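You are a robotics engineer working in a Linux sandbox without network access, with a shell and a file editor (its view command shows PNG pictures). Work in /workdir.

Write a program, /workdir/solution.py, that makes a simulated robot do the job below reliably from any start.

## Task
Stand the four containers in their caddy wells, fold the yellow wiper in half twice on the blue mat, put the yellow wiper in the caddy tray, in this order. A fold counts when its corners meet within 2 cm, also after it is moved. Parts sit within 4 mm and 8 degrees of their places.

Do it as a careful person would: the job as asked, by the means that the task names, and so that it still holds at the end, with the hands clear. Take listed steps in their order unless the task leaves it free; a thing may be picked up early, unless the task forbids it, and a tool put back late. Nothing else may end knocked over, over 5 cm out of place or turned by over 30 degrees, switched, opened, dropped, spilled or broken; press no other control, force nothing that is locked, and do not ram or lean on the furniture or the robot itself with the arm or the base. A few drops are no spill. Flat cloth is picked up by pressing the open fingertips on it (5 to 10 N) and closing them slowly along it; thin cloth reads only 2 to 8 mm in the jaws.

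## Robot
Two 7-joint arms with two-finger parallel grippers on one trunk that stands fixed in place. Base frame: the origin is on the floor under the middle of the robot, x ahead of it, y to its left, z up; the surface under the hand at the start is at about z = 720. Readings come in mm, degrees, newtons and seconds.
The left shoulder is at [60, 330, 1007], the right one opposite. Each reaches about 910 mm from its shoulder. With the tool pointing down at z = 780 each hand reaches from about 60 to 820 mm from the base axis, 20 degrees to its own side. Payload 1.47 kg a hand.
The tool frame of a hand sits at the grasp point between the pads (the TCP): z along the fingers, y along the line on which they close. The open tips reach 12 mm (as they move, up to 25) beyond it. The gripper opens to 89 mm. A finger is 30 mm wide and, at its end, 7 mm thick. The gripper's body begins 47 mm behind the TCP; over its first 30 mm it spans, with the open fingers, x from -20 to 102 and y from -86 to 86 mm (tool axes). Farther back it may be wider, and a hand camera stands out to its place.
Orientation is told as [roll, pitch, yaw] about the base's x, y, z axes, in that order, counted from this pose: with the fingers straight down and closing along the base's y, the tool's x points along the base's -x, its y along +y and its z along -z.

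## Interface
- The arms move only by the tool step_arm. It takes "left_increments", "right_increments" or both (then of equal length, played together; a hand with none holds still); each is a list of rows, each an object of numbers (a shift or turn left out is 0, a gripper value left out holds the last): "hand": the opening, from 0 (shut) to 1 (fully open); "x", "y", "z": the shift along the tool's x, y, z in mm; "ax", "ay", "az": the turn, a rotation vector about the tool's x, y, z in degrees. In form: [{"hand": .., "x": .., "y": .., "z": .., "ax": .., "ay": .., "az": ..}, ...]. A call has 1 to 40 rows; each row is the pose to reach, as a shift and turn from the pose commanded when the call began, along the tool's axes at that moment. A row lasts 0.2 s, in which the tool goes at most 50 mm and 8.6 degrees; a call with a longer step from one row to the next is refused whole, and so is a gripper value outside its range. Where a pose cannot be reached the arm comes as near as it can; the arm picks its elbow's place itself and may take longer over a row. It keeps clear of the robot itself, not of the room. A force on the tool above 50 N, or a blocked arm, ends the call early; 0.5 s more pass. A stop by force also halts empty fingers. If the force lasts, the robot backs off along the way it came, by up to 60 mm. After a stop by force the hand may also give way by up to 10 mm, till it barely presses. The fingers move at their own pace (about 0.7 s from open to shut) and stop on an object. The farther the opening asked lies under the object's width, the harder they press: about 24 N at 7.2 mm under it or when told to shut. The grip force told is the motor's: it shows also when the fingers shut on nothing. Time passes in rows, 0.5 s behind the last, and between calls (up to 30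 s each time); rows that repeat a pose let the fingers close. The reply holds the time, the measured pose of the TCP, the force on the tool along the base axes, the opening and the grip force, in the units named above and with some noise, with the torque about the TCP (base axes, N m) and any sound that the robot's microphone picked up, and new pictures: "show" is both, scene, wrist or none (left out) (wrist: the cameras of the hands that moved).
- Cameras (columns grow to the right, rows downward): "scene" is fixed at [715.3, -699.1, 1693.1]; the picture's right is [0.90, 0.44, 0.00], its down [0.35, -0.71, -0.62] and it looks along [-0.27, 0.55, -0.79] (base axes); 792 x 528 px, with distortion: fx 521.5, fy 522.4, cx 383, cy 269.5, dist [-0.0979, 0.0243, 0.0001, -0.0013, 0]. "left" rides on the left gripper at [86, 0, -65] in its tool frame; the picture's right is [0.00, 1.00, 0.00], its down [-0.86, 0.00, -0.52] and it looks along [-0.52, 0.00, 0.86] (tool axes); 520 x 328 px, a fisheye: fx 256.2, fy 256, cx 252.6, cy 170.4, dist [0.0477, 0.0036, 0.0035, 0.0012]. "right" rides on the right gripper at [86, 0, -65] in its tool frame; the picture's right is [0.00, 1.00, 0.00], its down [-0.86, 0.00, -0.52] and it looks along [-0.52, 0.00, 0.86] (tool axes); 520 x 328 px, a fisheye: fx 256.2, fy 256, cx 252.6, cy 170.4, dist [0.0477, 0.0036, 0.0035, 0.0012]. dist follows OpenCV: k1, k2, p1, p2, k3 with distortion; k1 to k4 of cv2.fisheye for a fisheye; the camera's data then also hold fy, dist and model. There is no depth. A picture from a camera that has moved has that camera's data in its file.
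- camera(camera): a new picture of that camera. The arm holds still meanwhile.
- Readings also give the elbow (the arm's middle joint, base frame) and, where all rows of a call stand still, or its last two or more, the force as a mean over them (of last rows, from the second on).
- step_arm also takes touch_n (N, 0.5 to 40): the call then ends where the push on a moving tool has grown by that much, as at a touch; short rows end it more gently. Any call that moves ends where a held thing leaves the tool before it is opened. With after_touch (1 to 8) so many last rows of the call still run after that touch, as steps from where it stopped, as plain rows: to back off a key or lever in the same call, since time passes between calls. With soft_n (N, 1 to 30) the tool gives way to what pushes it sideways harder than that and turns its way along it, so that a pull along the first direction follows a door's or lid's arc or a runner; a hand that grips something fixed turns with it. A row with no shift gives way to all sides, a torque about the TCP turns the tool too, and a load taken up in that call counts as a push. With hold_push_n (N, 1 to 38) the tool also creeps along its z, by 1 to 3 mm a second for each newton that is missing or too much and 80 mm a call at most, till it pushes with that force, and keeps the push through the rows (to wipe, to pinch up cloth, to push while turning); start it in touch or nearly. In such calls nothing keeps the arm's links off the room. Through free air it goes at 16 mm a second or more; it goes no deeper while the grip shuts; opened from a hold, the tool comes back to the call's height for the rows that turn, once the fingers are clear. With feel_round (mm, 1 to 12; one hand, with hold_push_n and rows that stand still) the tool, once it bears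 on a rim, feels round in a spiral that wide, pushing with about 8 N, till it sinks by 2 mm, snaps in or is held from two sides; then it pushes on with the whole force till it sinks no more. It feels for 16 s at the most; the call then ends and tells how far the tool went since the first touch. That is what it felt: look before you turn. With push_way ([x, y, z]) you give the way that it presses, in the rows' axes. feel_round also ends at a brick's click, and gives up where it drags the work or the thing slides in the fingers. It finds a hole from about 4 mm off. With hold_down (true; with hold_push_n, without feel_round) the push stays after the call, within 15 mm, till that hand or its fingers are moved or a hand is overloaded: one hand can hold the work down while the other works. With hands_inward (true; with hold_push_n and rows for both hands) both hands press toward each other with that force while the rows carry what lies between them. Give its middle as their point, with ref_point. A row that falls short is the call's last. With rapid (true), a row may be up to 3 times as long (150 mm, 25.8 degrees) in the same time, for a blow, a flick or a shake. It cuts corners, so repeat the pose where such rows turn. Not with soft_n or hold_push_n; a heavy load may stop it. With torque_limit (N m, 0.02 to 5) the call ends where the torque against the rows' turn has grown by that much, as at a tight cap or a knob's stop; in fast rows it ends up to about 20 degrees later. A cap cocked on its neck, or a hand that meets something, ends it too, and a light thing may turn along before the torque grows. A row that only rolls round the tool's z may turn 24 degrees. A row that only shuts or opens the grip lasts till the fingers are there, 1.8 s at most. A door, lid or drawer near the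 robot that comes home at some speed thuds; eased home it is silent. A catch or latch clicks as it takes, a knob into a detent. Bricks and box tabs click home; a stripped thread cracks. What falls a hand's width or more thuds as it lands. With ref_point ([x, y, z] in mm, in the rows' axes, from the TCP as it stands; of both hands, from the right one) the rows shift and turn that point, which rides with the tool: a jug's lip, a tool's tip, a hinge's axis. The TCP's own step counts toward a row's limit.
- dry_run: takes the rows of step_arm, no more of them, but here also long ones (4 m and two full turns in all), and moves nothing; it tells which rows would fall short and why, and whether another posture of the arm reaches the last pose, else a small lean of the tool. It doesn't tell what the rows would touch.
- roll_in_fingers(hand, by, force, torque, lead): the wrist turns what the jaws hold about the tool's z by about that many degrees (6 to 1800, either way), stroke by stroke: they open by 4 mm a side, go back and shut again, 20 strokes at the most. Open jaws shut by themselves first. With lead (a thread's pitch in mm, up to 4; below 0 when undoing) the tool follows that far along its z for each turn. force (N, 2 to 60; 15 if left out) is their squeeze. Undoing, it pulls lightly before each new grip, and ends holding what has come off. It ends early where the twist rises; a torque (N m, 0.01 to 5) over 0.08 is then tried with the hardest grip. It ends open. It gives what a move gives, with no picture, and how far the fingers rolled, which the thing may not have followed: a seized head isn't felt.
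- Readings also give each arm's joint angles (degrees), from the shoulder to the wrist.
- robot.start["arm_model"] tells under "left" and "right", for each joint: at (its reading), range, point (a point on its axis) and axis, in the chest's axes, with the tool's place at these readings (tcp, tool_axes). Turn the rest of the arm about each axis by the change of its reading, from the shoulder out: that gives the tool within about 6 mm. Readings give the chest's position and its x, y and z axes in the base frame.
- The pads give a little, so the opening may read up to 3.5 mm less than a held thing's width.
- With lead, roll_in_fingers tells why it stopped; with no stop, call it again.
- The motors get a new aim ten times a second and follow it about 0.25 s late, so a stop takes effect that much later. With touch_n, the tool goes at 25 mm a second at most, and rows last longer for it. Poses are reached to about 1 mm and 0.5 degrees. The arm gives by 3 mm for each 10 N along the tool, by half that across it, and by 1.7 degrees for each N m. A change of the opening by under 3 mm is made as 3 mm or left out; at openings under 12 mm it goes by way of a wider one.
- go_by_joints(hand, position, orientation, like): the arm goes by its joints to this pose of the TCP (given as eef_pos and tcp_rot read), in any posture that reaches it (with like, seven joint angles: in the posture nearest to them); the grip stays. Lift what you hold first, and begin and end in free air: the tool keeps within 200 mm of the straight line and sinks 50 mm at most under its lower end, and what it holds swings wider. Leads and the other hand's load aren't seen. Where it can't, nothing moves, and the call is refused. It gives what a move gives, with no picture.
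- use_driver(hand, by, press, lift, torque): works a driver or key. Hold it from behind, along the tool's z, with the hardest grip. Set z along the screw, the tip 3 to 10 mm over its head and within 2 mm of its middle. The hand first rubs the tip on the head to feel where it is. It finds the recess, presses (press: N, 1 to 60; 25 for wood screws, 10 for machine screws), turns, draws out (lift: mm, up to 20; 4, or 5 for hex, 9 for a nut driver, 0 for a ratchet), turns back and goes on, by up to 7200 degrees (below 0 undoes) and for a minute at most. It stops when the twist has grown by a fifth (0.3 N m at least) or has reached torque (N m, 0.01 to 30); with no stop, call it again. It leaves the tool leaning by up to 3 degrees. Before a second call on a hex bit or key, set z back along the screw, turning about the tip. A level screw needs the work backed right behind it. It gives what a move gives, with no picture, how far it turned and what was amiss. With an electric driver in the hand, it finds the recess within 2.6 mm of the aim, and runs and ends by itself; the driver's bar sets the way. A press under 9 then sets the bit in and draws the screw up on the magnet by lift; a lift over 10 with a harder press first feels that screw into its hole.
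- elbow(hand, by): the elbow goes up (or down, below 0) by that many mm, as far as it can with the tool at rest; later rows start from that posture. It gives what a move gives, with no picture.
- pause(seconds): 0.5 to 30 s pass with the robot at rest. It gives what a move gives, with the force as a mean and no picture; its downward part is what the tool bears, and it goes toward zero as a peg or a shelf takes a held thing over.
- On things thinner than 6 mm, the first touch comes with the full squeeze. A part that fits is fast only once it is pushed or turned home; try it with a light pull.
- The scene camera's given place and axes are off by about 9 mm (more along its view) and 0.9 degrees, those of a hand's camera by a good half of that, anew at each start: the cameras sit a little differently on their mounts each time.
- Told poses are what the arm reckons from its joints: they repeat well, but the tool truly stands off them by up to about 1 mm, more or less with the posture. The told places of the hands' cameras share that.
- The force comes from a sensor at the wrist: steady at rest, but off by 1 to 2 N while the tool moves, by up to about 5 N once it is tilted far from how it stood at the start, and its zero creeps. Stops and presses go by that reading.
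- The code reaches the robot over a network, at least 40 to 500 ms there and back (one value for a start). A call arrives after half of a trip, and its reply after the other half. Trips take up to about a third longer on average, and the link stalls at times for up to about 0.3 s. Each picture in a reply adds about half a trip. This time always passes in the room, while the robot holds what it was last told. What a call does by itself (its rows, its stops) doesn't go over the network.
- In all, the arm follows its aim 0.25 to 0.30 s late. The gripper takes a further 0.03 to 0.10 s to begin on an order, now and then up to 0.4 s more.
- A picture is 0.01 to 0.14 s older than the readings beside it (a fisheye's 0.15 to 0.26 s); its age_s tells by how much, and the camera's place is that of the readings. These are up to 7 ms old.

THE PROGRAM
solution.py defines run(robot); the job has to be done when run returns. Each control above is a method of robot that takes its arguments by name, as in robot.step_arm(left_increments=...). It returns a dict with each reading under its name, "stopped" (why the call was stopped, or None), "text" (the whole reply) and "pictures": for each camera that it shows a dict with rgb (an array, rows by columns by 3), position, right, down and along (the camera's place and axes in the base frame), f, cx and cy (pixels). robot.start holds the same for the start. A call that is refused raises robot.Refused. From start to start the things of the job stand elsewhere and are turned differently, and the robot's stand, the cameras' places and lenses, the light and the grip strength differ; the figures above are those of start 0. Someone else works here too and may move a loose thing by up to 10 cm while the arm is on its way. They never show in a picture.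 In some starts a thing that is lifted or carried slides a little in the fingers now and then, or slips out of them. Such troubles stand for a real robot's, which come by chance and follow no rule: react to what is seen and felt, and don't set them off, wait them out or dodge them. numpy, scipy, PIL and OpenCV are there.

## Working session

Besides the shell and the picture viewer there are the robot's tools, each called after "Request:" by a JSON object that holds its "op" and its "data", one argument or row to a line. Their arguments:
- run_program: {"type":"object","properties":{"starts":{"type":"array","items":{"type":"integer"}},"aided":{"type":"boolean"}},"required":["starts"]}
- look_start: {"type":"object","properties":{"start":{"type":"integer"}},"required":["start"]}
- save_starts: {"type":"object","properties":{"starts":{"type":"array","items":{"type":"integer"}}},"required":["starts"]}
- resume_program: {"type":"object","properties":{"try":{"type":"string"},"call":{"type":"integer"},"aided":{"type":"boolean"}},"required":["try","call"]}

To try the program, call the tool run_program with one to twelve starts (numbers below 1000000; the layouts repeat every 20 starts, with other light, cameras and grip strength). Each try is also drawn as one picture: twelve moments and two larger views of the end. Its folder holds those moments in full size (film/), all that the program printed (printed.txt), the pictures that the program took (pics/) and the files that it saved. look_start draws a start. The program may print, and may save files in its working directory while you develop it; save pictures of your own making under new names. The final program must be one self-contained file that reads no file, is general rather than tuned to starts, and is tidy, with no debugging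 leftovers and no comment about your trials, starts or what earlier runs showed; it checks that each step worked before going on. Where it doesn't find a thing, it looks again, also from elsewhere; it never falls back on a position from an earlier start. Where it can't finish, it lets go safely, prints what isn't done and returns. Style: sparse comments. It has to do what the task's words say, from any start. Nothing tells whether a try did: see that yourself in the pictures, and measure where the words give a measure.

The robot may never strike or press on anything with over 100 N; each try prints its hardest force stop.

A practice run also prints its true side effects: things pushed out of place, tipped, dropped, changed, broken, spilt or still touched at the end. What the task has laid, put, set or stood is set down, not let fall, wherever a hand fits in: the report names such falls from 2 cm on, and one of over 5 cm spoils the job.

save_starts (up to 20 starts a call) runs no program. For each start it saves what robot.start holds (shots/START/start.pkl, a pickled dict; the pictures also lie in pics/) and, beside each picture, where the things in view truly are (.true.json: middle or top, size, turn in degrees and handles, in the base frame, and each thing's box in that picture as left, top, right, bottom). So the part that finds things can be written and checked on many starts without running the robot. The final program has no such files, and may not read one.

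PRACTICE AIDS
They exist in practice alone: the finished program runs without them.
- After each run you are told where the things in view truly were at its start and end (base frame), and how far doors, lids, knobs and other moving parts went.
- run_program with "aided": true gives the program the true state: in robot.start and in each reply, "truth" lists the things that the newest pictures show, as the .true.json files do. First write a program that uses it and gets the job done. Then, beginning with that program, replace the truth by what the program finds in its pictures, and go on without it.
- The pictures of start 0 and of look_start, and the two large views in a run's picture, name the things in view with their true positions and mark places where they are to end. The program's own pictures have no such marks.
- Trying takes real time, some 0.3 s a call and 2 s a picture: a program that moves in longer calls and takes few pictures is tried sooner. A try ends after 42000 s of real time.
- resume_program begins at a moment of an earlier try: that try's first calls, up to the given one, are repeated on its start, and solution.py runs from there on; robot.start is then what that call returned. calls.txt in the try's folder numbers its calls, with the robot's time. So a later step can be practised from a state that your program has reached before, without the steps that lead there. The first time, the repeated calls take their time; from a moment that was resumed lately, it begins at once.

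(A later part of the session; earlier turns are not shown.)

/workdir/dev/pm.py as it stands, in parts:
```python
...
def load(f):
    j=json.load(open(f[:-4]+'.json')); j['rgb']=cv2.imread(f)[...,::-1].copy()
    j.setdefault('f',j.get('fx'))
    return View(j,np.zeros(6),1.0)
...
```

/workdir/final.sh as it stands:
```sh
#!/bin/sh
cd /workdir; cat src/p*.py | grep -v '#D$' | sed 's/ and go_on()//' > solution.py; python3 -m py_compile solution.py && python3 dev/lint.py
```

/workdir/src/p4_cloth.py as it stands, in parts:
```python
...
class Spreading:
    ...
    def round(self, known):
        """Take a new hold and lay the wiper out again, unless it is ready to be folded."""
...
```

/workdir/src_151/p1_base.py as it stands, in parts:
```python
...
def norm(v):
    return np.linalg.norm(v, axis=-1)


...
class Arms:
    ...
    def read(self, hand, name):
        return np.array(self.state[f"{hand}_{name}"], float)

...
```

```bash
cd /workdir; sed -n 1,75p src/p1_base.py; grep -n "class Outline" src/*.py; sed -n '/^class Outline/,$p' src/p2_vision.py; cat dev/u4.py dev/u5.py
```

```text
"""Stand four containers in their wells, fold the wiper twice and put it in the tray.

Lengths are in mm, angles in degrees, all in the base frame.
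"""
import itertools
from collections import namedtuple
from contextlib import suppress

import cv2
import numpy as np
from scipy import ndimage
from scipy.optimize import least_squares, minimize
from scipy.spatial.transform import Rotation

HANDS = ("left", "right")
SIDE = {"left": 1, "right": -1}
OTHER = {"left": "right", "right": "left"}
SHOULDER = {"left": np.array([60.0, 330.0, 1007.0]), "right": np.array([60.0, -330.0, 1007.0])}
ARM_SPAN, WRIST_BACK, WRIST_SIDE = 649.0, 247.0, 76.0
CAMERA_MOUNT = np.array([86.0, 0.0, -65.0])
JAW_SPAN, FINGERTIP = 89.0, 24.0
MAT_Z, MAT_DEPTH = 720.0, 410.0
VIEW_PITCH = 19.0

# A tool pose: yaw 0 has the camera on the robot's side, pitch tips the fingers toward the camera, roll sideways.
Pose = namedtuple("Pose", "x y z yaw pitch roll", defaults=(0.0, 0.0))


class Trouble(Exception):
    """A step did not work and may be tried again."""


# A picture that shows too little leaves a fit without data, which ends in a ValueError.
SETBACKS = (Trouble, ValueError)


def heading(angle):
    return np.array([np.cos(np.radians(angle)), np.sin(np.radians(angle))])


def bearing(v):
    return np.degrees(np.arctan2(v[1], v[0]))


def wrap(angle, period=360.0):
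    return (angle + period / 2) % period - period / 2


def norm(v):
    return np.linalg.norm(v, axis=-1)


def unit(v):
    return v / max(norm(v), 1e-9)


def lift(xy, z):
    xy = np.asarray(xy, float)
    return np.concatenate([xy, np.broadcast_to(z, xy.shape[:-1])[..., None]], -1)


def tool_axes(yaw, pitch=0.0, roll=0.0):
    return Rotation.from_euler("xyz", [roll, pitch, yaw], degrees=True).as_matrix() @ np.diag([-1.0, 1.0, -1.0])


def turn_of(step):
    """At most how far the tool turns in a step from one pose to another."""
    return np.hypot(np.abs(step[..., 3]) + np.abs(step[..., 5]), step[..., 4])


def azimuth(hand, xy):
    return bearing(np.asarray(xy[:2]) - SHOULDER[hand][:2])


def wrist_turn(hand, pose):
src/p2_vision.py:371:class Outline:
class Outline:
    """The wiper's outline on the mat, as points 1 mm apart that run counterclockwise."""

    def __init__(self, view, centre, near_edge, z=MAT_Z + 2, palest=0.2):
        grid = plane_grid(centre, (260, 420), 1.0)
        mask = is_cloth(view, lift(grid, z), palest) & (grid[..., 0] > near_edge - 25)
        contours = cv2.findContours(mask, cv2.RETR_EXTERNAL, cv2.CHAIN_APPROX_NONE)[0]
        contour = max(contours, key=cv2.contourArea, default=None)
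        if contour is None or cv2.contourArea(contour) < 1500:
            raise Trouble("the wiper is not in view")
        self.origin = grid[0, 0]
        self.shade = cv2.GaussianBlur(np.log(view.sample(view.rgb[..., :2].min(-1), lift(grid, z)) + 10), (0, 0), 1.5)
        self.mask = cv2.drawContours(np.zeros_like(mask), [contour], 0, 1, -1)
        self.middle, self.depth = grid[self.mask > 0].mean(0), ndimage.distance_transform_edt(self.mask)
        line = ndimage.gaussian_filter1d(contour[:, 0, ::-1].astype(float), 1.5, axis=0, mode="wrap") + self.origin
        if cv2.contourArea(line.astype(np.float32), True) < 0:
            line = line[::-1]
        length = np.r_[0, np.cumsum(norm(np.diff(line, axis=0)))]
        self.points = np.stack([np.interp(np.arange(length[-1]), length, c) for c in line.T], -1)
        self.view, self.z = view, z

    def shown(self, points, border):
        return self.view.sees(lift(points, self.z), border)

    def at(self, image, points):
        return ndimage.map_coordinates(image, np.moveaxis(points - self.origin, -1, 0), order=1)

    def corners(self):
        """Tips of the outline, rated by how much they look like a bare corner of the cloth."""
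        points, count = self.points, len(self.points)
        ahead, behind = np.roll(points, -22, 0) - points, np.roll(points, 22, 0) - points
        opening = (bearing(behind.T) - bearing(ahead.T)) % 360
        found = []
        for i in np.flatnonzero((opening == ndimage.minimum_filter1d(opening, 31, mode="wrap")) & (opening < 135)):
            legs, anchors, bent = [], [], 0
            for way in (1, -1):
                leg = points[(i + way * np.arange(6, 36)) % count]
                _, spread, axes = np.linalg.svd(leg - leg.mean(0), full_matrices=False)
                legs.append(axes[0] * np.sign(axes[0] @ (leg[-1] - leg[0])))
                anchors.append(leg.mean(0))
                bent = max(bent, spread[1] / np.sqrt(len(leg)))
            legs = np.array(legs)
            angle = (bearing(legs[1]) - bearing(legs[0])) % 360
            if not 25 < angle < 150:
                continue
            tip = anchors[0] + legs[0] * np.linalg.solve((legs * [[1], [-1]]).T, anchors[1] - anchors[0])[0]
            blunt = norm(tip - points[i])
            patch = self.at(self.shade, tip + plane_grid([22, 22], 16, 2.0) @ legs)
            flaws = np.array([(angle - 90) / 22, bent / 1.2, max(blunt - 2.5, 0) / 4, patch.std() / 0.12])
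            found.append(Corner(tip if blunt < 8 else points[i], legs, 1 / (1 + flaws @ flaws)))
        return sorted(found, key=lambda corner: -corner.quality)

    def tips(self, direction):
        """The outermost tips on either side, of corners that point this way."""
        return self.points[(self.points @ heading(direction + np.array([-30, 30]))).argmax(0)]

    def is_plain(self, tip, direction):
        """Whether the cloth near a tip is free of the shadow and the bulges that a corner turned in under it makes."""
        inside = plane_grid([36, 36], 18, 2.0).reshape(-1, 2)
        inside = tip + turned(inside[inside.sum(1) < 88], direction + 135)
        shade = self.at(self.shade, np.vstack([inside[0], inside[self.shown(inside, 9)]]))
        ahead, behind = np.roll(self.points, -10, 0) - self.points, self.points - np.roll(self.points, 10, 0)
        bends, left = wrap(bearing(ahead.T) - bearing(behind.T)), (self.points - tip) @ heading(direction + 90) > 0
        near = (np.abs(norm(self.points - tip) - 55) < 31) & self.shown(self.points, 22)
        waves = sum(np.ptp(np.r_[0, bends[near & side]]) for side in (left, ~left))
        note("  PLAIN", np.ptp(shade), waves)  #D
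        return np.ptp(shade) < 0.24 and waves < 50

    def setback(self, tip, direction):
        """How far behind a tip the top layer ends, where its edge shows as a dark line."""
        depths, slopes, steps = np.meshgrid(np.arange(4.0, 40), np.linspace(-0.25, 0.25, 11), np.arange(8.0, 50, 2))
        found = 0
        for side in (-45, 45):
            along, out = heading(direction + side), heading(direction - side)
            lines = tip - steps[..., None] * along - (depths + slopes * steps)[..., None] * out
            outer, line, inner = (self.at(self.shade, lines + way * out) for way in (3.5, 0, -3.5))
            dark = np.median((np.minimum(outer, inner) - line) * (self.at(self.depth, lines) > 5), -1).max(0)
            if dark.max() > 0.025:
                found = max(found, depths[0, dark.argmax(), 0])
        return found

    def rectangle(self):
        """The middle, turn (within 45 degrees) and size of the rectangle that the outline's straight parts lie on."""
        points = self.points
        normals = bearing((np.roll(points, -8, 0) - np.roll(points, 8, 0)).T) - 90
        turn = np.degrees(np.angle(np.exp(4j * np.radians(normals)).sum())) / 4
        for width in (6.0, 3.0, 2.0):
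            weights = np.exp(-(wrap(normals - turn, 90) / width) ** 2) + 1e-9
            turn += np.average(wrap(normals - turn, 90), weights=weights)
        local = turned(points - self.middle, -turn)
        middle = self.middle + turned((np.percentile(local, 8, 0) + np.percentile(local, 92, 0)) / 2, turn)
        reach = np.median([self.extent(middle, turn + a, np.linspace(-50, 50, 11)) for a in (0, 90, 180, 270)], 1)
        note("  rect", middle, turn, reach[:2] + reach[2:])  #D
        return middle + turned((reach[:2] - reach[2:]) / 2, turn), turn, reach[:2] + reach[2:]

    def extent(self, start, direction, offsets):
        """How far the wiper reaches in a direction, along lines at these offsets to its left."""
        steps = np.arange(0, 330, 0.5)
        lines = start + np.outer(offsets, heading(direction + 90))[:, None] + np.outer(steps, heading(direction))
        inside = self.at(self.mask.astype(np.float32), lines) > 0.5
        return np.where(inside.any(1), steps[-1] - steps[inside[:, ::-1].argmax(1)], 0)
exec(open('/workdir/dev/rp.py').read())
R=pickle.load(open('/tmp/folds.pkl','rb'))
def vload(d,n):
    f=glob.glob(d+'/v%03d_*.pkl'%n)[0]; p,m,t=pickle.load(open(f,'rb')); b=pickle.load(open(d+'/bench.pkl','rb')); h=f.split('_')[-1][:-4]
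    return View(p,m,b[4][h] if len(b)>4 else 1.0),b[1]-205
rows=[]
for r in R:
    o=r['o']; F=r['flat'][o][:,:2]   # 1 far-left? 
    v,near=vload(r['d'],r['vf']); O=Outline(v,F.mean(0),near)
    cs=[Spreading.crossing(O,l) for l in (12,80,148,200)]
    if not cs[0]: continue
    base=cs[0].line
    sh=[(np.array(c[:2])-cs[0][:2])@heading(base) for c in cs[1:]]
    S=r['S']; k=((S[0]-S[1])[0]+(S[3]-S[2])[0])/2
    # shading anisotropy
    g=O.shade-cv2.GaussianBlur(O.shade,(0,0),14); g=cv2.GaussianBlur(g,(0,0),3); gx,gy=np.gradient(g); m=(O.depth>30)&(np.arange(len(g))[:,None]+O.origin[0]<O.middle[0]+50)
    an=2*(gx*gy)[m].mean()/((gx**2+gy**2)[m].mean())
    rows.append((o[0]%2,r['to'],'%s ord%s k%5.1f | line %5.1f mid-line %4.1f shear %s diag %5.1f aniso %5.2f | %s | %s'%(r['d'][-11:],''.join(map(str,o)),k,base-90,cs[2].line-base,np.array(sh),norm(F[0]-F[2])-norm(F[1]-F[3]),an,' '.join(r['w'][:5]),(r['Lpacket'][:,0].round().astype(int) if 'Lpacket' in r else ''))))
for x in sorted(rows): print(x[0],'T' if x[1] else '-',x[2])
exec(open('/workdir/dev/rp.py').read())
R=pickle.load(open('/tmp/folds.pkl','rb'))
def vload(d,n):
    f=glob.glob(d+'/v%03d_*.pkl'%n)[0]; p,m,t=pickle.load(open(f,'rb')); b=pickle.load(open(d+'/bench.pkl','rb')); h=f.split('_')[-1][:-4]
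    return View(p,m,b[4][h] if len(b)>4 else 1.0),b[1]-205
X=[];Y=[]
for r in R:
    if max(map(float,r['w'][0].split(',')))>3.8 or abs(r['S'][0]-r['S'][1]).max()>30: continue
    o=r['o']; F=r['flat'][o][:,:2]
    v,near=vload(r['d'],r['vf']); O=Outline(v,F.mean(0),near)
    cs=[Spreading.crossing(O,l) for l in (1,12,40,80,110,148,205)]
    if not cs[0]: continue
    base=cs[5].line
    sh=[(np.array(c[:2])-cs[1][:2])@heading(base) for c in cs]
    S=r['S']
    g=O.shade-cv2.GaussianBlur(O.shade,(0,0),14); g=cv2.GaussianBlur(g,(0,0),3); gx,gy=np.gradient(g); m=(O.depth>30)&(np.arange(len(g))[:,None]+O.origin[0]<O.middle[0]+50)
    an=2*(gx*gy)[m].mean()/((gx**2+gy**2)[m].mean())
    X.append([1,sh[2],sh[3],sh[4],sh[5],sh[6],an,base-90,o[0]%2,np.tanh(sh[5]/1.5),np.tanh(sh[3]/1)]); Y.append(np.r_[S[0]-S[1],S[3]-S[2]])
X=np.array(X);Y=np.array(Y); k=(Y[:,0]+Y[:,2])/2
N='1 s40 s80 s110 s148 s205 an line mode t148 t80'.split()
np.set_printoptions(precision=2)
print(len(k),k.mean(),k.std())
for f in ['s80','s110','s148','s205','an','line','mode','t148','t80','s80 an','s148 an','s148 line','s80 line','s80 mode','s80 an line']:
    A=X[:,[0]+[N.index(n) for n in f.split()]]; c=np.linalg.lstsq(A,k,rcond=None)[0]; print(f,c,(k-A@c).std().round(2))
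for m in (0,1): print(m,np.median(Y[X[:,8]==m],0),Y[X[:,8]==m].std(0))
```

```bash
cd /workdir; cat dev/dbg.py
```

```text
import pickle, time
np.set_printoptions(precision=1, suppress=True, linewidth=200)
_log = open("log.txt", "w")
_D = dict(n=0, truth={}, t0=time.time())
def note(*a):
    print(*[("%.2f" % x if isinstance(x, (float, np.floating)) else x) for x in a], file=_log, flush=True)
def keep(hand, reply, mount):
    _D["n"] += 1
    for t in reply.get("truth") or []:
        _D["truth"][t["name"]] = t
    pickle.dump((reply["pictures"][hand], mount, reply.get("truth")), open("v%03d_%s.pkl" % (_D["n"], hand), "wb"))
def off(c, spot):
    t = _D["truth"].get(c.name)
    return "v%d" % _D["n"], (np.round(spot - t["centre"][:2], 1).tolist() if t else None)
def corners_true():
    t = _D["truth"].get("yellow wiper")
    return np.array(t["own_corners"]) if t else None
def tell(tag):
    C = corners_true()
    if C is not None:
        note("  T", tag, str(C.astype(int).tolist()).replace(" ", ""), "d", str(np.r_[norm(C - np.roll(C, -1, 0)), norm(C[:2] - C[2:])].round().astype(int).tolist()).replace(" ", ""), _D["truth"]["yellow wiper"]["lies_open"])
def peek(tag):
    if _D.get("aided"):
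        r = _D["robot"].camera(camera="scene")
        for t in r.get("truth") or []:
            _D["truth"][t["name"]] = t
        tell(tag)
_look = Bench.look
def _look2(self, hand):
    _D["robot"], _D["aided"] = self.robot, "truth" in self.robot.start
    _D["view"] = _look(self, hand)
    return _D["view"]
Bench.look = _look2
def show(o):
    import sys; tag = sys._getframe(2).f_code.co_name; tag = sys._getframe(3).f_code.co_name if tag == 'look' else tag
    v = _D["view"]; c = o.middle; H = 225
    im = np.ascontiguousarray(v.sample(v.rgb, lift(plane_grid(c, H, 1.0), 722))[::-1, ::-1, ::-1]).astype(np.uint8)
    px = lambda p: (int(round(H - (p[1] - c[1]))), int(round(H - (p[0] - c[0]))))
    for k in o.corners():
        cv2.putText(im, "%d" % (k.quality * 100), px(k.tip - 16 * k.legs.sum(0) + [-5, 10]), 0, .5, (255, 255, 255), 1)
    C = corners_true()
    for i, p in enumerate(C if C is not None else []):
        cv2.circle(im, px(p), 2, (0, 0, 255), -1); cv2.putText(im, str(i), px(p + [3, -3, 0]), 0, .5, (0, 0, 255), 1)
    cv2.putText(im, "v%d %s (%d,%d)" % (_D["n"], tag, *c), (3, 16), 0, .55, (0, 255, 0), 2)
    cv2.imwrite("c%03d.png" % _D["n"], im)
    tell("v%d %s" % (_D["n"], tag))
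def save_bench(b):
    pickle.dump((b.mounts, b.middle, b.caddy, b.heap, b.gains, b.ends), open("bench.pkl", "wb"))
def load_bench(robot, path):
    b = Bench(robot)
    b.arms.state = robot.pause(seconds=0.5)
    b.mounts, b.middle, b.caddy, b.heap, *more = pickle.load(open(path, "rb"))
    if more: b.gains, b.ends = more
    b.seated = set(CONTAINERS)
    _D["robot"], _D["aided"] = robot, "truth" in robot.start
    return b
def pairs_true(tag):
    C = corners_true()
    if C is not None:
        note("  P", tag, {"%d%d" % (i, j): (C[i] - C[j]).astype(int).tolist() for i in range(4) for j in range(i) if norm(C[i] - C[j]) < 70})
def dump(arms, tag=""):
    note("  DUMP", tag, arms.state["stopped"], [l for l in arms.state["text"].split("\n") if not l.startswith(("left_", "right_", "chest", "t:", "left joints", "right joints"))])
    for h in HANDS:
        note("    ", h, np.array(arms.pose(h)), arms.read(h, "joint angles"), arms.read(h, "elbow"), arms.width(h))
def pick_case(cases, first):
    import os
    case = cases[int(os.path.basename(os.getcwd())[:3]) - first]
    note("case", case)
    return case
def short(arms):
    for l in arms.state["text"].split("\n"):
        if "out of reach" in l or "left the tool" in l or "blocked" in l:
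            note("  SHORT", l.replace("out of reach, approached as far as the arm can", "")[:150], [np.round(arms.pose(h)).astype(int).tolist() for h in HANDS], "t", arms.state["t"])
def stack_true(p):
    C = corners_true()
    return None if C is None else (turned(C[:, :2] - p.tip, -p.diagonal).T.round().astype(int).tolist(), round(true_gap()))
def true_gap():
    C = corners_true()
    return norm(C[:, None] - C).max()
def closeups(p):
    if not p.bench.in_tray(p.middle, -60) and p.fan < 50 and np.all(np.abs(p.size - 148) < 28):
        for d in (-130, 0, 130):
            p.arms.move({"right": within_reach("right", view_pose(p.tip + d * heading(p.diagonal), 165, p.diagonal + 90))}, rest=2, speed=240)
            p.bench.look("right")
        note("  closeups", _D["n"] - 2)
def my_start():
    import os
    return int(os.getcwd().split("start")[-1])
def stack3(p):
    C = corners_true()
    if C is None: return None
    d = C - C.mean(0)
    return np.vstack([turned(d[:, :2], -p.diagonal).T, C[:, 2] - 720]).round().astype(int).tolist(), round(true_gap())
def nearest_true(tip):
    C = corners_true()
    if C is None: return None
    d = norm(C[:, :2] - tip)
    return int(d.argmin()), np.sort(d)[:2].round().tolist()
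def along_true(tip, turn):
    C = corners_true()
    return None if C is None else ((C[:, :2] - tip) @ heading(turn)).round().tolist()
def spans(tag, turn, centre=None, look=True):
    if not _D.get("aided"): return
    if look and tag != "strip":
        for t in _D["robot"].camera(camera="scene").get("truth") or []: _D["truth"][t["name"]] = t
    C = corners_true(); L = turned(C[:, :2] - (C[:, :2].mean(0) if centre is None else centre), -turn)
    note("  LOCAL", tag, str(np.c_[L, C[:, 2] - 720].round().astype(int).tolist()).replace(" ", ""))
def variant():
    _D["folds"] = _D.get("folds", 0) + 1
    v = VARIANTS[(_D["folds"] + my_start()) % len(VARIANTS)]
    note("VARIANT", v)
    return v
def go_on():
    note("PASSED", _D["folds"])
    return _D["folds"] >= FOLDS_WANTED
class TimeUp(Exception): pass
def time_up(t):
    if t > TIME_CAP: raise TimeUp()
FOLDS_WANTED, TIME_CAP, VARIANTS = 1, 1e9, [76]
def by_side():
    return my_start() % 2
```

```bash
cd /workdir; ls runs | sed 's/_.*//' | uniq -c | tail -22 | tr '\n' ' '; cat dev/u9.py | head -30; cat dev/rp.py
```

```text
      1 132       1 133       1 134       1 135       1 136      12 137      12 138      12 142       1 143       1 144       1 145      12 146      12 148      12 149      12 150      12 151       1 152       1 153       1 154       1 155       1 156       1 157 exec(open('/workdir/dev/rp.py').read())
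R=pickle.load(open('/tmp/folds.pkl','rb')); rows=[]
for r in R:
    if 'Lpacket' not in r or 'pinched' not in r: continue
    L=r['Lpacket']; a=(L[:,0]+L[:,1])/2**.5; P=r['pinched'][r['o']][:,:2]; S=r['S']+[0,2]
    D=P-S
    rows.append((a[1],'%s m%d %-9s dx %-18s dy %-16s a %-16s rect %s'%(r['d'][-11:].replace('_start','/'),r['o'][0]%2+1,[w for w in r['w'] if ',' in w][-1],str(D[:,0].round().astype(int).tolist()).replace(' ',''),str(D[:,1].round().astype(int).tolist()).replace(' ',''),str(a.round().astype(int).tolist()).replace(' ',''),np.array(r['srect'][:3]))))
for _,s in sorted(rows,reverse=True): print(s)
# replay helpers for tries without logs
import sys,glob,json,os,pickle
exec(open('/workdir/solution.py').read().split("\nimport pickle, time")[0])
def note(*a): pass
np.set_printoptions(precision=1,suppress=True,linewidth=200)
def picture(f):
    j=json.load(open(f[:-4]+'.json')); j['rgb']=cv2.imread(f)[...,::-1].copy(); return j
def pics(d):
    F=[(int(os.path.basename(f).split('_')[0]),f.split('_')[-1][:-4],f) for f in glob.glob(d+'/pics/*.png')]
    return [x for x in sorted(F) if x[0] and x[1]!='scene']
class Fake:
    start={}
def bench_of(d):
    B=Bench(Fake())
    if not os.path.exists(d+'/bench.pkl'):
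        it=iter(pics(d))
        def look(hand):
            n,h,f=next(it); assert h==hand; return View(picture(f),B.mounts[h],B.gains[h])
        B.look_from=lambda poses: {h:look(h) for h in poses}; B.arms.park=lambda h:0; B.note_containers=lambda *a:0
        B.survey(0); pickle.dump((B.mounts,B.middle,B.caddy,B.heap,B.gains,B.ends),open(d+'/bench.pkl','wb'))
    B.mounts,B.middle,B.caddy,B.heap,B.gains,B.ends=pickle.load(open(d+'/bench.pkl','rb')); B.seated=set(CONTAINERS)
    return B
def views(d):
    B=bench_of(d)
    for n,h,f in pics(d):
        p=json.load(open(f[:-4]+'.json'))
        yield B,n,h,np.array(p['position']),(lambda f=f,h=h: View(picture(f),B.mounts[h],B.gains[h]))
def top(v,c,H,S,z=722):
    return np.ascontiguousarray(np.clip(v.sample(v.rgb,lift(plane_grid(c,H,2*H/(S-1)),z)),0,255)[::-1,::-1,::-1]).astype(np.uint8)
def sheet(ims,W=1560,out='/workdir/dev/m.png'):
    k=W//ims[0].shape[1]; ims=ims+[ims[0]*0]*(-len(ims)%k)
    cv2.imwrite(out,np.vstack([np.hstack(ims[i:i+k]) for i in range(0,len(ims),k)]))
def put(im,s,y=12,c=(0,0,255)): cv2.putText(im,s,(2,y),0,.42,c,1)
```

```bash
cd /workdir; ./final.sh; python3 dev/u3.py 142 146 148 149 150 >/dev/null; cat > dev/v1.py <<'E'
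exec(open('/workdir/dev/rp.py').read())
R=pickle.load(open('/tmp/folds.pkl','rb'))
for r in R:
    g=norm(r['packet'][:,None]-r['packet']).max() if 'packet' in r else -1
    gt=norm(r['tray'][:,None]-r['tray']).max() if 'tray' in r else -1
    S=r['S']
    print(r['d'][-11:].replace('_start','/'),'T' if r['to'] else '-',' '.join(w for w in r['w'] if ',' in w).ljust(42),(S[0]-S[1]).round().astype(int),(S[3]-S[2]).round().astype(int),int(g),int(gt))
E
python3 dev/v1.py
```

```text
attrs never read set()
2068 lines; 0 over 120; longest 120
142/41 - 2.5,2.5 5.0,4.0                            [ 3 -2] [5 2] 16 17
142/41 T 2.5,2.5 5.0,4.3                            [-3 -4] [19 -9] 43 -1
142/41 T 7.9,4.3 2.5,2.9                            [-18  14] [-11  -6] -1 -1
142/42 - 2.3,2.3 4.4,6.4                            [-6  1] [-3  2] 23 -1
142/43 T 2.4,2.4 5.6,4.1                            [-1  1] [1 1] 6 11
142/44 - 2.3,2.3 10.8,3.6 9.5,4.0 10.8,11.2         [11 -1] [11  6] 75 -1
142/45 T 2.4,2.4 5.3,4.1                            [-5 -6] [1 1] 22 -1
142/46 - 2.5,2.5 5.2,3.5                            [-3 -1] [0 1] 5 6
142/46 T 2.5,2.5 6.0,3.5                            [-3  0] [2 2] 12 12
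142/47 T 2.5,2.5 10.5,2.8 4.8,3.5                   [-1 -1] [1 3] 17 16
142/47 T 2.5,2.5 5.2,5.2                            [4 1] [5 4] 13 12
142/48 T 2.3,3.2 5.2,4.4                            [ 5 -1] [5 3] 18 -1
142/49 T 2.3,2.3 5.0,4.0                            [ 8 -2] [5 3] 13 23
142/51 T 2.4,2.4 5.2,6.0                            [-1 -1] [1 2] 30 -1
142/51 - 2.4,2.4 6.5,3.6                            [8 0] [13 -2] 31 -1
146/56 - 2.6,2.6 3.8,4.8                            [3 3] [7 1] 23 -1
146/56 T 2.6,2.6 12.2,6.7 11.5,6.1 8.3,4.8          [ 5 -2] [7 1] 17 -1
146/57 - 5.1,2.4 2.7,2.7 8.2,5.4                    [ 4 -2] [7 3] 16 16
146/57 - 2.4,2.4 5.1,3.7                            [7 0] [9 1] 13 20
146/57 T 2.4,4.8 2.7,3.7 7.1,5.4                    [ 0 -2] [2 0] 7 10
146/58 - 5.7,2.3 2.7,2.7                            [-20  27] [-15  -1] -1 -1
146/58 T 2.3,2.3 7.2,4.2                            [ 8 -1] [17 -1] 26 -1
146/59 T 2.5,3.5 4.0,4.8                            [-2 -2] [3 0] 30 -1
146/59 T 3.2,3.2 4.8,5.5                            [-4  1] [0 1] 9 10
146/59 T 2.8,2.5 10.5,4.0 5.2,5.2                   [ 4 -6] [8 3] 16 18
146/60 - 2.5,2.8                                    [11 -1] [15 17] -1 -1
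146/60 T 2.5,2.8 5.9,9.2 6.7,4.5                    [-3  1] [3 0] 15 18
146/61 T 6.8,2.3 4.4,2.9 2.9,2.9                    [-9 12] [-2 -4] -1 -1
146/61 T 2.3,2.3 13.3,4.7 3.9,4.4                   [0 1] [2 3] 19 -1
146/62 T 2.4,2.4 4.8,4.0                            [-4  1] [2 1] 30 -1
146/62 T 2.4,2.4 6.4,3.5                            [ 5 -1] [6 7] 18 -1
146/63 - 2.3,7.1 3.1,2.7 10.7,5.2 7.1,5.7           [-7  0] [-4 -1] 23 -1
```

```bash
cd /workdir; cat runs/1[345][0-9]_*/printed.txt | sed 's/[0-9]\+/N/g' | sort | uniq -c | sort -rn | head -30; for d in runs/151_*; do echo $d $(tail -1 $d/calls.txt | cut -c1-60); done; cat dev/mock.py | head -60
```

```text
    230 Taking the wiper anew, since the wiper is not in view.
     44 Taking the wiper anew, since the wiper lies in a bundle.
     43 Taking the wiper anew, since the wiper cannot be taken where it lies.
     28 On the mat, the corners lie N mm apart.
     27 Not done: the wiper does not lie folded in the tray.
     23 Folding again, since the corners do not meet.
     17 Trying again, since the wiper does not lie flat.
     17 Taking the wiper anew, since a pleat does not come out.
     17 In the tray, the corners lie N mm apart.
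     11 Done.
      9 Taking the wiper anew, since the wiper slipped out.
      8 Trying again, since the first fold is uneven.
      7 Taking the wiper anew, since a move ended early (stopped in row N (left hand): the held thing left the tool; the commanded pose is now the measured one).
      6 Not done: the swab canister does not stand in its well; the wiper does not lie folded in the tray.
      4 Taking the wiper anew, since the fingers gathered no cloth.
      4 Taking the wiper anew, since a move ended early (stopped in row N (right hand): the held thing left the tool; the commanded pose is now the measured one).
      4 Looking again, since the caddy was not found.
      3 On the mat, the corners lie inf mm apart.
      3 Not done: the rinse bottle does not stand in its well; the wiper does not lie folded in the tray.
      2 Taking the wiper anew, since a move ended early (out of reach).
      2 Not done: the lens fluid vial does not stand in its well; the wiper does not lie folded in the tray.
      2 Looking for the swab canister again, since a move ended early (stopped in row N (right hand): the held thing left the tool; the commanded pose is now the measured one).
      2 Looking for the lens fluid vial again, since a move ended early (stopped in row N (right hand): the held thing left the tool; the commanded pose is now the measured one).
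      1 Not done: the lens fluid vial does not stand in its well; the swab canister does not stand in its well; the duster can does not stand in its well; the rinse bottle does not stand in its well; the wiper does not lie folded in the tray.
      1 Not done: the duster can does not stand in its well; the wiper does not lie folded in the tray.
      1 Looking for the rinse bottle again, since the rinse bottle slipped.
      1 Looking for the duster can again, since a move ended early (stopped in row N (right hand): the held thing left the tool; the commanded pose is now the measured one).
      1 Giving up, since the mat and the caddy were not found.
runs/151_start200 3408 5684.9 s step_arm
runs/151_start201 253 483.3 s step_arm
runs/151_start202 2488 5643.1 s go_by_joints
runs/151_start203 1166 2458.1 s go_by_joints
runs/151_start204 577 1110.9 s go_by_joints
runs/151_start205 298 621.6 s go_by_joints
runs/151_start208 522 1053.2 s step_arm
runs/151_start212 2639 5405.4 s step_arm
runs/151_start213 965 1967.7 s step_arm
runs/151_start214 394 771.5 s step_arm
runs/151_start217 377 838.1 s go_by_joints
runs/151_start219 1383 3273.1 s step_arm
import sys,os,pickle,glob
os.makedirs('/tmp/mock_start0',exist_ok=True); os.chdir('/tmp/mock_start0')
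exec(open('/workdir/solution.py').read())
PIC=pickle.load(open('/workdir/runs/115_start5/v047_right.pkl','rb'))[0]
FOLDS_WANTED=1
def note(*a): print(*[("%.2f" % x if isinstance(x, (float, np.floating)) else x) for x in a])
class Mock:
    class Refused(Exception): pass
    def __init__(s):
        s.p={'left':np.array([380,550,1020.]),'right':np.array([380,-480,1020.])}; s.R={h:tool_axes(180) for h in HANDS}
        s.w={h:89. for h in HANDS}; s.t=0; s.j={h:0. for h in HANDS}; s.poly=None; s.start=s.reply()
    def pose(s,h):
        r,p,y=Rotation.from_matrix(s.R[h]*[-1,1,-1]).as_euler('xyz',degrees=True); return Pose(*s.p[h],y,p,r)
    def reply(s):
        d=dict(t=s.t,stopped=None,text='')
        for h in HANDS:
            q=s.pose(h); gap=norm(s.p['left']-s.p['right'])
            d.update({h+'_eef_pos':s.p[h].copy(),h+'_tcp_rot':[q.roll,q.pitch,q.yaw],h+'_grip_width':s.w[h],h+'_gripper_force':20,h+'_force':[0,-SIDE[h]*2*(gap>268),0],h+'_joint angles':[0]*6+[SIDE[h]*s.j[h]],h+'_elbow':SHOULDER[h]})
        return d
    def step_arm(s,**k):
        base={h:(s.p[h].copy(),s.R[h].copy()) for h in HANDS}; warn=set()
        n=max(len(k.get(h+'_increments',[])) for h in HANDS)
        for i in range(n):
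            for h in HANDS:
                if h+'_increments' not in k: continue
                r=k[h+'_increments'][i]; p,R=base[h]
                s.p[h]=p+R@[r.get(a,0) for a in 'xyz']; s.R[h]=R@Rotation.from_rotvec([r.get('a'+a,0) for a in 'xyz'],degrees=True).as_matrix()
                if 'hand' in r: s.w[h]=max(r['hand']*89,np.random.choice([3.5,3.5,9]))
                q=s.pose(h); s.j[h]+=wrap(wrist_turn(h,q)-s.j[h])
                if not 168<arm_span(h,q)<649: warn.add((h,'span',int(arm_span(h,q))//10*10))
                if abs(s.j[h])>160: warn.add((h,'wrist',int(s.j[h])//10*10))
                if q.x<178 and abs(q.y)<120 and q.z<1100 : warn.add((h,'body',int(q.x)//20*20))
                g=B.clearance([q],44,B.obstacles())[0]
                if g<6: warn.add((h,'gap',int(g)))
            L,Rr=s.pose('left'),s.pose('right')
            pts=np.concatenate([np.array(list(itertools.product(np.linspace(lo[0],hi[0],5),np.linspace(-hi[1],hi[1],5),np.linspace(lo[2],hi[2],5)))) for lo,hi in hand_boxes(10)])@s.R['left'].T+s.p['left']
            m=B.middle; B.middle=2000; g=B.clearance([Rr],10,pts)[0]; B.middle=m
            if g<8: warn.add(('hands',int(g)))
        if warn: print('     WARN',sorted(warn,key=str),[np.round(s.pose(h)).astype(int).tolist() for h in HANDS],[f.name for f in __import__('traceback').extract_stack()[-7:-3]])
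        s.t+=0.2*n+0.7
        return s.reply()
    def go_by_joints(s,hand,position,orientation,like):
        s.p[hand]=np.array(position); s.R[hand]=tool_axes(180); return s.reply()
    def camera(s,camera):
        R=s.R[camera]; pic=dict(PIC,position=s.p[camera]+R@CAMERA_MOUNT,right=R@[0,1,0],down=R@unit(np.array([-.86,0,-.52])),along=R@unit(np.array([-.52,0,.86])))
        v=View(pic,np.zeros(6),1.0); poly=np.array(s.poly(),float)
        pts=np.concatenate([np.linspace(a,b,30) for a,b in zip(poly,np.roll(poly,-1,0))])
        im=np.zeros((328,520,3),np.uint8); im[:]=(85,125,170)
        cv2.fillPoly(im,[(v.project(lift(pts,722))*16).astype(np.int32)],(200,170,40),cv2.LINE_AA,4)
        return dict(pictures={camera:dict(pic,rgb=im)})
def box(c,a,hx,hy): return np.array(c)+turned([(-hx,-hy),(hx,-hy),(hx,hy),(-hx,hy)],a)
for mx,my in eval(sys.argv[1]):
    print('=====',mx,my)
    M=Mock(); B=Bench(M); B.middle=mx; B.caddy=np.array([mx-60,my-310,0.]); B.seated=set(CONTAINERS); B.heap=np.array([[mx-30.,my]]); B.ends=np.array([my-600.,my+600.]); B.check_caddy=lambda v: True
    st=dict(n=0,poly=box((mx-30,my),30,80,90))
    M.poly=lambda: st['poly']
    def wrapf(cls,name,after):
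        f=cls.__dict__.get('_o'+name) or getattr(cls,name); setattr(cls,'_o'+name,f)
        def g(self,*a):
            r=f(self,*a); after(self,r,*a); return r
```

```bash
cd /workdir; for s in 202 212 219 203 213; do echo == $s; cut -c1-110 runs/151_start$s/printed.txt; done; grep -l "left the tool\|slipped out" runs/1[345][0-9]_*/printed.txt | tr '\n' ' '
```

```text
== 202
Looking for the duster can again, since a move ended early (stopped in row 5 (right hand): the held thing left
Looking for the rinse bottle again, since the rinse bottle slipped.
Looking for the lens fluid vial again, since a move ended early (stopped in row 12 (right hand): the held thin
Looking for the swab canister again, since a move ended early (stopped in row 24 (right hand): the held thing 
Looking for the swab canister again, since a move ended early (stopped in row 27 (right hand): the held thing 
Taking the wiper anew, since the wiper slipped out.
Folding again, since the corners do not meet.
Taking the wiper anew, since the wiper lies in a bundle.
Trying again, since the first fold is uneven.
Taking the wiper anew, since the wiper lies in a bundle.
Taking the wiper anew, since the wiper cannot be taken where it lies.
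On the mat, the corners lie 13 mm apart.
In the tray, the corners lie 21 mm apart.
Folding again, since the corners do not meet.
Taking the wiper anew, since the wiper cannot be taken where it lies.
Taking the wiper anew, since the wiper cannot be taken where it lies.
Taking the wiper anew, since a pleat does not come out.
Trying again, since the wiper does not lie flat.
Taking the wiper anew, since the wiper lies in a bundle.
Taking the wiper anew, since the wiper lies in a bundle.
On the mat, the corners lie 20 mm apart.
Folding again, since the corners do not meet.
Taking the wiper anew, since the wiper lies in a bundle.
On the mat, the corners lie 14 mm apart.
In the tray, the corners lie 20 mm apart.
Folding again, since the corners do not meet.
On the mat, the corners lie 14 mm apart.
In the tray, the corners lie 34 mm apart.
Folding again, since the corners do not meet.
Taking the wiper anew, since a move ended early (stopped in row 5 (right hand): the held thing left the tool; 
On the mat, the corners lie inf mm apart.
Folding again, since the corners do not meet.
Not done: the wiper does not lie folded in the tray.
== 212
Taking the wiper anew, since the wiper cannot be taken where it lies.
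On the mat, the corners lie 17 mm apart.
In the tray, the corners lie 20 mm apart.
Folding again, since the corners do not meet.
Taking the wiper anew, since a pleat does not come out.
Taking the wiper anew, since the wiper cannot be taken where it lies.
Trying again, since the wiper does not lie flat.
On the mat, the corners lie 16 mm apart.
In the tray, the corners lie 18 mm apart.
Folding again, since the corners do not meet.
Trying again, since the first fold is uneven.
Taking the wiper anew, since a pleat does not come out.
Taking the wiper anew, since the wiper lies in a bundle.
On the mat, the corners lie 33 mm apart.
Folding again, since the corners do not meet.
Taking the wiper anew, since the wiper lies in a bundle.
Taking the wiper anew, since the wiper cannot be taken where it lies.
Taking the wiper anew, since the wiper slipped out.
Taking the wiper anew, since a pleat does not come out.
Trying again, since the wiper does not lie flat.
Taking the wiper anew, since the wiper cannot be taken where it lies.
Taking the wiper anew, since the wiper cannot be taken where it lies.
Taking the wiper anew, since the wiper lies in a bundle.
Trying again, since the first fold is uneven.
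On the mat, the corners lie 23 mm apart.
Folding again, since the corners do not meet.
On the mat, the corners lie 24 mm apart.
Folding again, since the corners do not meet.
Not done: the wiper does not lie folded in the tray.
== 219
On the mat, the corners lie 17 mm apart.
In the tray, the corners lie 23 mm apart.
Folding again, since the corners do not meet.
On the mat, the corners lie inf mm apart.
Folding again, since the corners do not meet.
On the mat, the corners lie 18 mm apart.
In the tray, the corners lie 20 mm apart.
Folding again, since the corners do not meet.
On the mat, the corners lie 16 mm apart.
In the tray, the corners lie 27 mm apart.
Folding again, since the corners do not meet.
On the mat, the corners lie 20 mm apart.
Folding again, since the corners do not meet.
On the mat, the corners lie 12 mm apart.
In the tray, the corners lie 14 mm apart.
Done.
== 203
Looking for the lens fluid vial again, since a move ended early (stopped in row 7 (right hand): the held thing
Taking the wiper anew, since the wiper lies in a bundle.
On the mat, the corners lie 22 mm apart.
Folding again, since the corners do not meet.
Taking the wiper anew, since the wiper cannot be taken where it lies.
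On the mat, the corners lie 22 mm apart.
Folding again, since the corners do not meet.
On the mat, the corners lie 30 mm apart.
Folding again, since the corners do not meet.
On the mat, the corners lie 22 mm apart.
Folding again, since the corners do not meet.
Taking the wiper anew, since the wiper cannot be taken where it lies.
On the mat, the corners lie 8 mm apart.
In the tray, the corners lie 11 mm apart.
Done.
== 213
Taking the wiper anew, since the wiper cannot be taken where it lies.
Taking the wiper anew, since the wiper cannot be taken where it lies.
Taking the wiper anew, since the wiper lies in a bundle.
Trying again, since the wiper does not lie flat.
Taking the wiper anew, since the wiper cannot be taken where it lies.
On the mat, the corners lie 10 mm apart.
In the tray, the corners lie 12 mm apart.
Done.
runs/137_start33/printed.txt runs/138_start29/printed.txt runs/138_start36/printed.txt runs/142_start45/printed.txt runs/142_start49/printed.txt runs/146_start56/printed.txt runs/146_start58/printed.txt runs/146_start60/printed.txt runs/146_start61/printed.txt runs/146_start62/printed.txt runs/146_start63/printed.txt runs/151_start200/printed.txt runs/151_start202/printed.txt runs/151_start203/printed.txt runs/151_start212/printed.txt 
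```

```bash
cd /workdir; cat dev/u7.py; cat dev/pm.py; grep -h -B6 -A0 "PASSED\|REDO" runs/14[26]_*/log.txt runs/13[78]_*/log.txt | grep "MEASURE\|PASSED\|REDO" | cut -c1-150 | head -90
```

```text
exec(open('/workdir/dev/rp.py').read())
import re
def vload(d,n):
    f=glob.glob(d+'/v%03d_*.pkl'%n)[0]; p,m,t=pickle.load(open(f,'rb')); b=pickle.load(open(d+'/bench.pkl','rb')); h=f.split('_')[-1][:-4]
    C=[np.array(x['own_corners']) for x in t or [] if x['name']=='yellow wiper']
    return View(p,m,b[4][h] if len(b)>4 else 1.0),(C[0] if C else None)
def cases(runs):
    for d in sorted(sum((glob.glob('/workdir/runs/%s_*'%r) for r in runs),[])):
        if not os.path.exists(d+'/bench.pkl'): continue
        b=pickle.load(open(d+'/bench.pkl','rb'))
        for l in open(d+'/log.txt'):
            m=re.match(r'\s+T v(\d+) is_square',l)
            if m: vs=int(m[1])
            m=re.match(r'\s+MEASURE v(\d+)',l)
            if m: yield d,b,vs,int(m[1])
def replay(d,b,vs,n):
    B=Bench(Fake()); B.mounts,B.middle,B.caddy=b[:3]; B.seated=set(CONTAINERS); W=Wiper(B); P=Packet(W)
    v,C=vload(d,vs); c=C.mean(0)[:2]+[70,-70]
    W.look=lambda: Outline(v,c,W.near_edge,B.ground(c)+2); W.make_room=lambda *a:0; B.arms.rise=lambda *a:0
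    P.is_square(); (a,C),(lo,_)=vload(d,n-1),vload(d,n); it=iter([a,lo])
    B.look_from=lambda poses,rise: {h:next(it) for h in poses}
    hand='right' if B.in_tray(c) else 'left'
    return P,hand,P.measure(hand),C,a,lo
if __name__=='__main__':
    rows=[]
    for k in cases(sys.argv[1:]):
        try: P,hand,(fan,curl),C,a,lo=replay(*k)
        except Exception as e: print(k[0],k[3],e); continue
        L=turned(C[:,:2]-P.tip,-P.diagonal); g=P.bench.ground(P.tip)
        top_=Outline(a,P.tip,P.wiper.near_edge,g+1); t=top_.tips(P.diagonal)
        rows.append((norm(C[:,None]-C).max(),'%s v%3d %s | meas %4.1f fan %4.1f (spr %4.1f stag %4.1f back %2d) curl %4.1f | xy %4.1f along %2d lat %2d dz %2d'%(k[0][-11:].replace('_start','/'),k[3],hand[0],np.hypot(fan,curl),fan,norm(t[0]-t[1]),P.stagger,top_.setback(P.tip,P.diagonal),curl,norm(L[:,None]-L).max(),np.ptp(L[:,0]),np.ptp(L[:,1]),np.ptp(C[:,2]))))
    for t,s in sorted(rows): print('%4.1f'%t,s)
import sys,glob,json,os
exec(open('/workdir/final_151.py').read())
# pm.py SIZE run_startN first last : top views of the pictures of a try without logs
def load(f):
    j=json.load(open(f[:-4]+'.json')); j['rgb']=cv2.imread(f)[...,::-1].copy()
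    j.setdefault('f',j.get('fx'))
    return View(j,np.zeros(6),1.0)
if __name__=='__main__':
    S=int(sys.argv[1]); d='/workdir/runs/'+sys.argv[2]; a,b=int(sys.argv[3]),int(sys.argv[4])
    T={int(l.split()[0]):float(l.split()[1]) for l in open(d+'/calls.txt')}
    ims=[]
    for f in sorted(glob.glob(d+'/pics/*.png'),key=lambda f:int(os.path.basename(f).split('_')[0])):
        n=int(os.path.basename(f).split('_')[0])
        if not a<=n<=b or 'scene' in f: continue
        v=load(f); h=v.origin[2]-720
        if h>300:
            c=v.origin[:2]+[40,0]; im=v.sample(v.rgb,lift(plane_grid(c,270,1.2),722))[::-1,::-1,::-1]
        else: im=v.rgb[:,96:424,::-1]; c=v.origin[:2]
        im=cv2.resize(np.ascontiguousarray(im).astype(np.uint8),(S,S),interpolation=cv2.INTER_AREA)
        cv2.putText(im,'%d%s t%d'%(n,f.split('_')[-1][0],T.get(n-1,0)),(2,12),0,.42,(0,255,0),1)
        cv2.putText(im,'%d,%d'%tuple(c),(2,S-4),0,.4,(255,255,255),1); ims.append(im)
    k=1560//S; ims=ims[:k*(1560//S)]; ims+= [ims[0]*0]*(-len(ims)%k)
    cv2.imwrite('/workdir/dev/m.png',np.vstack([np.hstack(ims[i:i+k]) for i in range(0,len(ims),k)]))
  MEASURE v52 fan 2.84 curl 5.82 true ([[1, 1, 3, -5], [1, 6, 4, -10], [5, 8, 10, 11]], 18)
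PASSED 1
REDO 452.30
  MEASURE v81 fan 6.88 curl 24.46 true ([[6, -22, 7, 9], [1, -7, 5, 0], [5, 37, 8, 7]], 44)
REDO 1169.00
  MEASURE v91 fan 24.98 curl 10.93 true ([[1, -5, 2, 2], [4, -15, 3, 8], [1, 7, 11, 4]], 24)
REDO 1165.50
  MEASURE v77 fan 3.83 curl 9.17 true ([[-4, -2, 2, 4], [-1, 3, 1, -2], [14, 15, 10, 7]], 11)
PASSED 1
REDO 1243.50
REDO 505.90
  MEASURE v82 fan 16.24 curl 17.41 true ([[3, -1, -1, -1], [5, -8, -6, 9], [1, 1, 20, 6]], 23)
REDO 1243.10
  MEASURE v67 fan 6.82 curl 4.78 true ([[1, 0, -1, -1], [-1, 3, 0, -2], [6, 8, 10, 5]], 6)
PASSED 1
REDO 694.10
  MEASURE v89 fan 14.98 curl 8.93 true ([[-1, 0, 2, -1], [4, -7, -1, 4], [11, 5, 9, 9]], 12)
REDO 1230.70
  MEASURE v84 fan 2.84 curl 8.80 true ([[-5, 5, 6, -5], [5, -3, -4, 2], [6, 6, 14, 5]], 16)
PASSED 1
REDO 829.10
  MEASURE v109 fan 6.77 curl 9.83 true ([[1, -5, 3, 1], [4, -5, -1, 3], [15, 13, 5, 8]], 12)
PASSED 2
REDO 1362.20
  MEASURE v80 fan 18.85 curl 9.03 true ([[3, -3, 0, 0], [6, -11, 1, 4], [5, 12, 1, 3]], 19)
REDO 628.50
  MEASURE v64 fan 7.64 curl 4.70 true ([[3, -9, 5, 0], [1, -12, 7, 4], [10, 10, 6, 8]], 23)
PASSED 1
REDO 568.00
  MEASURE v60 fan 30.44 curl 9.34 true ([[-1, 1, 1, -2], [-10, 21, -2, -8], [2, 1, 10, 1]], 30)
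REDO 550.70
  MEASURE v72 fan 23.75 curl 15.60 true ([[7, -3, 1, -5], [15, -4, -6, -6], [1, 5, 2, 21]], 31)
REDO 888.00
  MEASURE v66 fan 25.25 curl 4.29 back 0 true ([[1, -2, 4, -3], [-10, -6, 12, 4], [1, 2, 7, 8]], 24)
REDO 711.90
  MEASURE v80 fan 20.43 curl 4.69 back 4.00 true ([[3, 0, 1, -3], [5, 6, -1, -11], [5, 3, 1, 9]], 18)
REDO 1131.40
  MEASURE v92 fan 2.88 curl 5.97 back 12.00 true ([[1, 0, 4, -5], [2, 6, 2, -10], [5, 9, 10, 13]], 17)
PASSED 1
REDO 682.20
  MEASURE v109 fan 2.87 curl 7.52 back 15.00 true ([[5, 0, 2, -7], [4, 5, 2, -11], [5, 11, 13, 12]], 20)
PASSED 2
REDO 975.50
  MEASURE v129 fan 4.74 curl 6.73 back 6.00 true ([[-4, -1, 2, 3], [-4, 4, 1, 0], [12, 13, 9, 5]], 11)
PASSED 3
  MEASURE v59 fan 21.45 curl 16.44 back 4.00 true ([[6, 0, 2, -9], [12, -2, -6, -3], [8, 3, 1, 24]], 26)
REDO 902.50
  MEASURE v53 fan 28.24 curl 5.56 back 9.00 true ([[-1, 3, 1, -3], [-8, 21, -5, -9], [5, 1, 6, 1]], 31)
REDO 431.80
  MEASURE v69 fan 1.87 curl 5.67 back 5.00 true ([[-3, -2, 4, 2], [3, 4, -1, -5], [12, 10, 11, 6]], 11)
PASSED 2
REDO 757.70
  MEASURE v85 fan 6.76 curl 3.28 back 15.00 true ([[3, -7, 2, 1], [2, -10, 1, 7], [8, 12, 6, 7]], 19)
REDO 1074.20
  MEASURE v88 fan 4.64 curl 6.55 back 8.00 true ([[6, -4, -6, 4], [-4, 8, 3, -7], [6, 11, 17, 5]], 18)
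PASSED 1
REDO 1221.00
  MEASURE v73 fan 22.18 curl 12.79 back 5.00 true ([[-1, -1, 0, 2], [-11, 8, 1, 2], [12, 16, 9, 1]], 20)
REDO 1093.10
  MEASURE v76 fan 31.00 curl 8.10 back 5.00 true ([[2, -5, 2, 1], [-4, -18, 11, 10], [1, 3, 10, 3]], 31)
REDO 817.80
  MEASURE v94 fan 20.21 curl 6.20 back 4.00 true ([[-1, 0, 2, -1], [-5, -4, 13, -4], [5, 8, 5, 6]], 19)
REDO 1363.30
  MEASURE v57 fan 22.32 curl 18.46 back 0 true ([[0, -4, 4, 0], [1, -11, 6, 4], [21, 1, 3, 12]], 23)
REDO 547.40
  MEASURE v50 fan 12.78 curl 12.15 true ([[1, -2, 1, -1], [3, -8, 1, 4], [5, 15, 1, 3]], 17)
  MEASURE v52 fan 14.47 curl 11.27 true ([[1, -1, 1, -1], [3, -8, 2, 4], [4, 14, 1, 3]], 17)
  MEASURE v54 fan 14.60 curl 11.40 true ([[1, -1, 1, -1], [3, -8, 2, 4], [4, 14, 1, 3]], 17)
REDO 512.90
  MEASURE v58 fan 5.77 curl 3.47 true ([[2, 0, -2, 1], [0, -2, -2, 4], [7, 5, 11, 8]], 7)
PASSED 1
REDO 448.90
  MEASURE v72 fan 25.60 curl 9.54 true ([[-2, 1, 4, -3], [-6, 18, -5, -7], [5, 1, 10, 4]], 26)
REDO 772.30
REDO 1144.00
  MEASURE v67 fan 29.27 curl 3.55 true ([[0, 1, -2, 1], [-1, 13, -10, -2], [3, 1, 1, 1]], 23)
REDO 745.10
  MEASURE v57 fan 17.84 curl 5.12 true ([[-3, -3, 4, 1], [1, 6, 5, -12], [1, 2, 8, 5]], 18)
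REDO 559.90
  MEASURE v72 fan 6.67 curl 5.73 true ([[1, -2, 2, 0], [-2, -3, 2, 2], [6, 11, 8, 7]], 7)
PASSED 2
REDO 911.40
  MEASURE v60 fan 7.75 curl 11.99 true ([[2, 2, -2, -2], [-1, 2, 5, -5], [1, 5, 16, 10]], 17)
  MEASURE v62 fan 8.67 curl 10.59 true ([[1, 1, 0, -2], [-1, 1, 5, -6], [1, 5, 13, 9]], 13)
  MEASURE v64 fan 13.46 curl 10.06 true ([[1, 1, -1, -2], [-1, 2, 5, -6], [1, 5, 13, 9]], 14)
REDO 542.60
REDO 829.10
  MEASURE v63 fan 13.98 curl 3.15 true ([[2, 1, -4, 0], [6, 5, -5, -7], [6, 8, 9, 5]], 13)
PASSED 1
REDO 610.80
```

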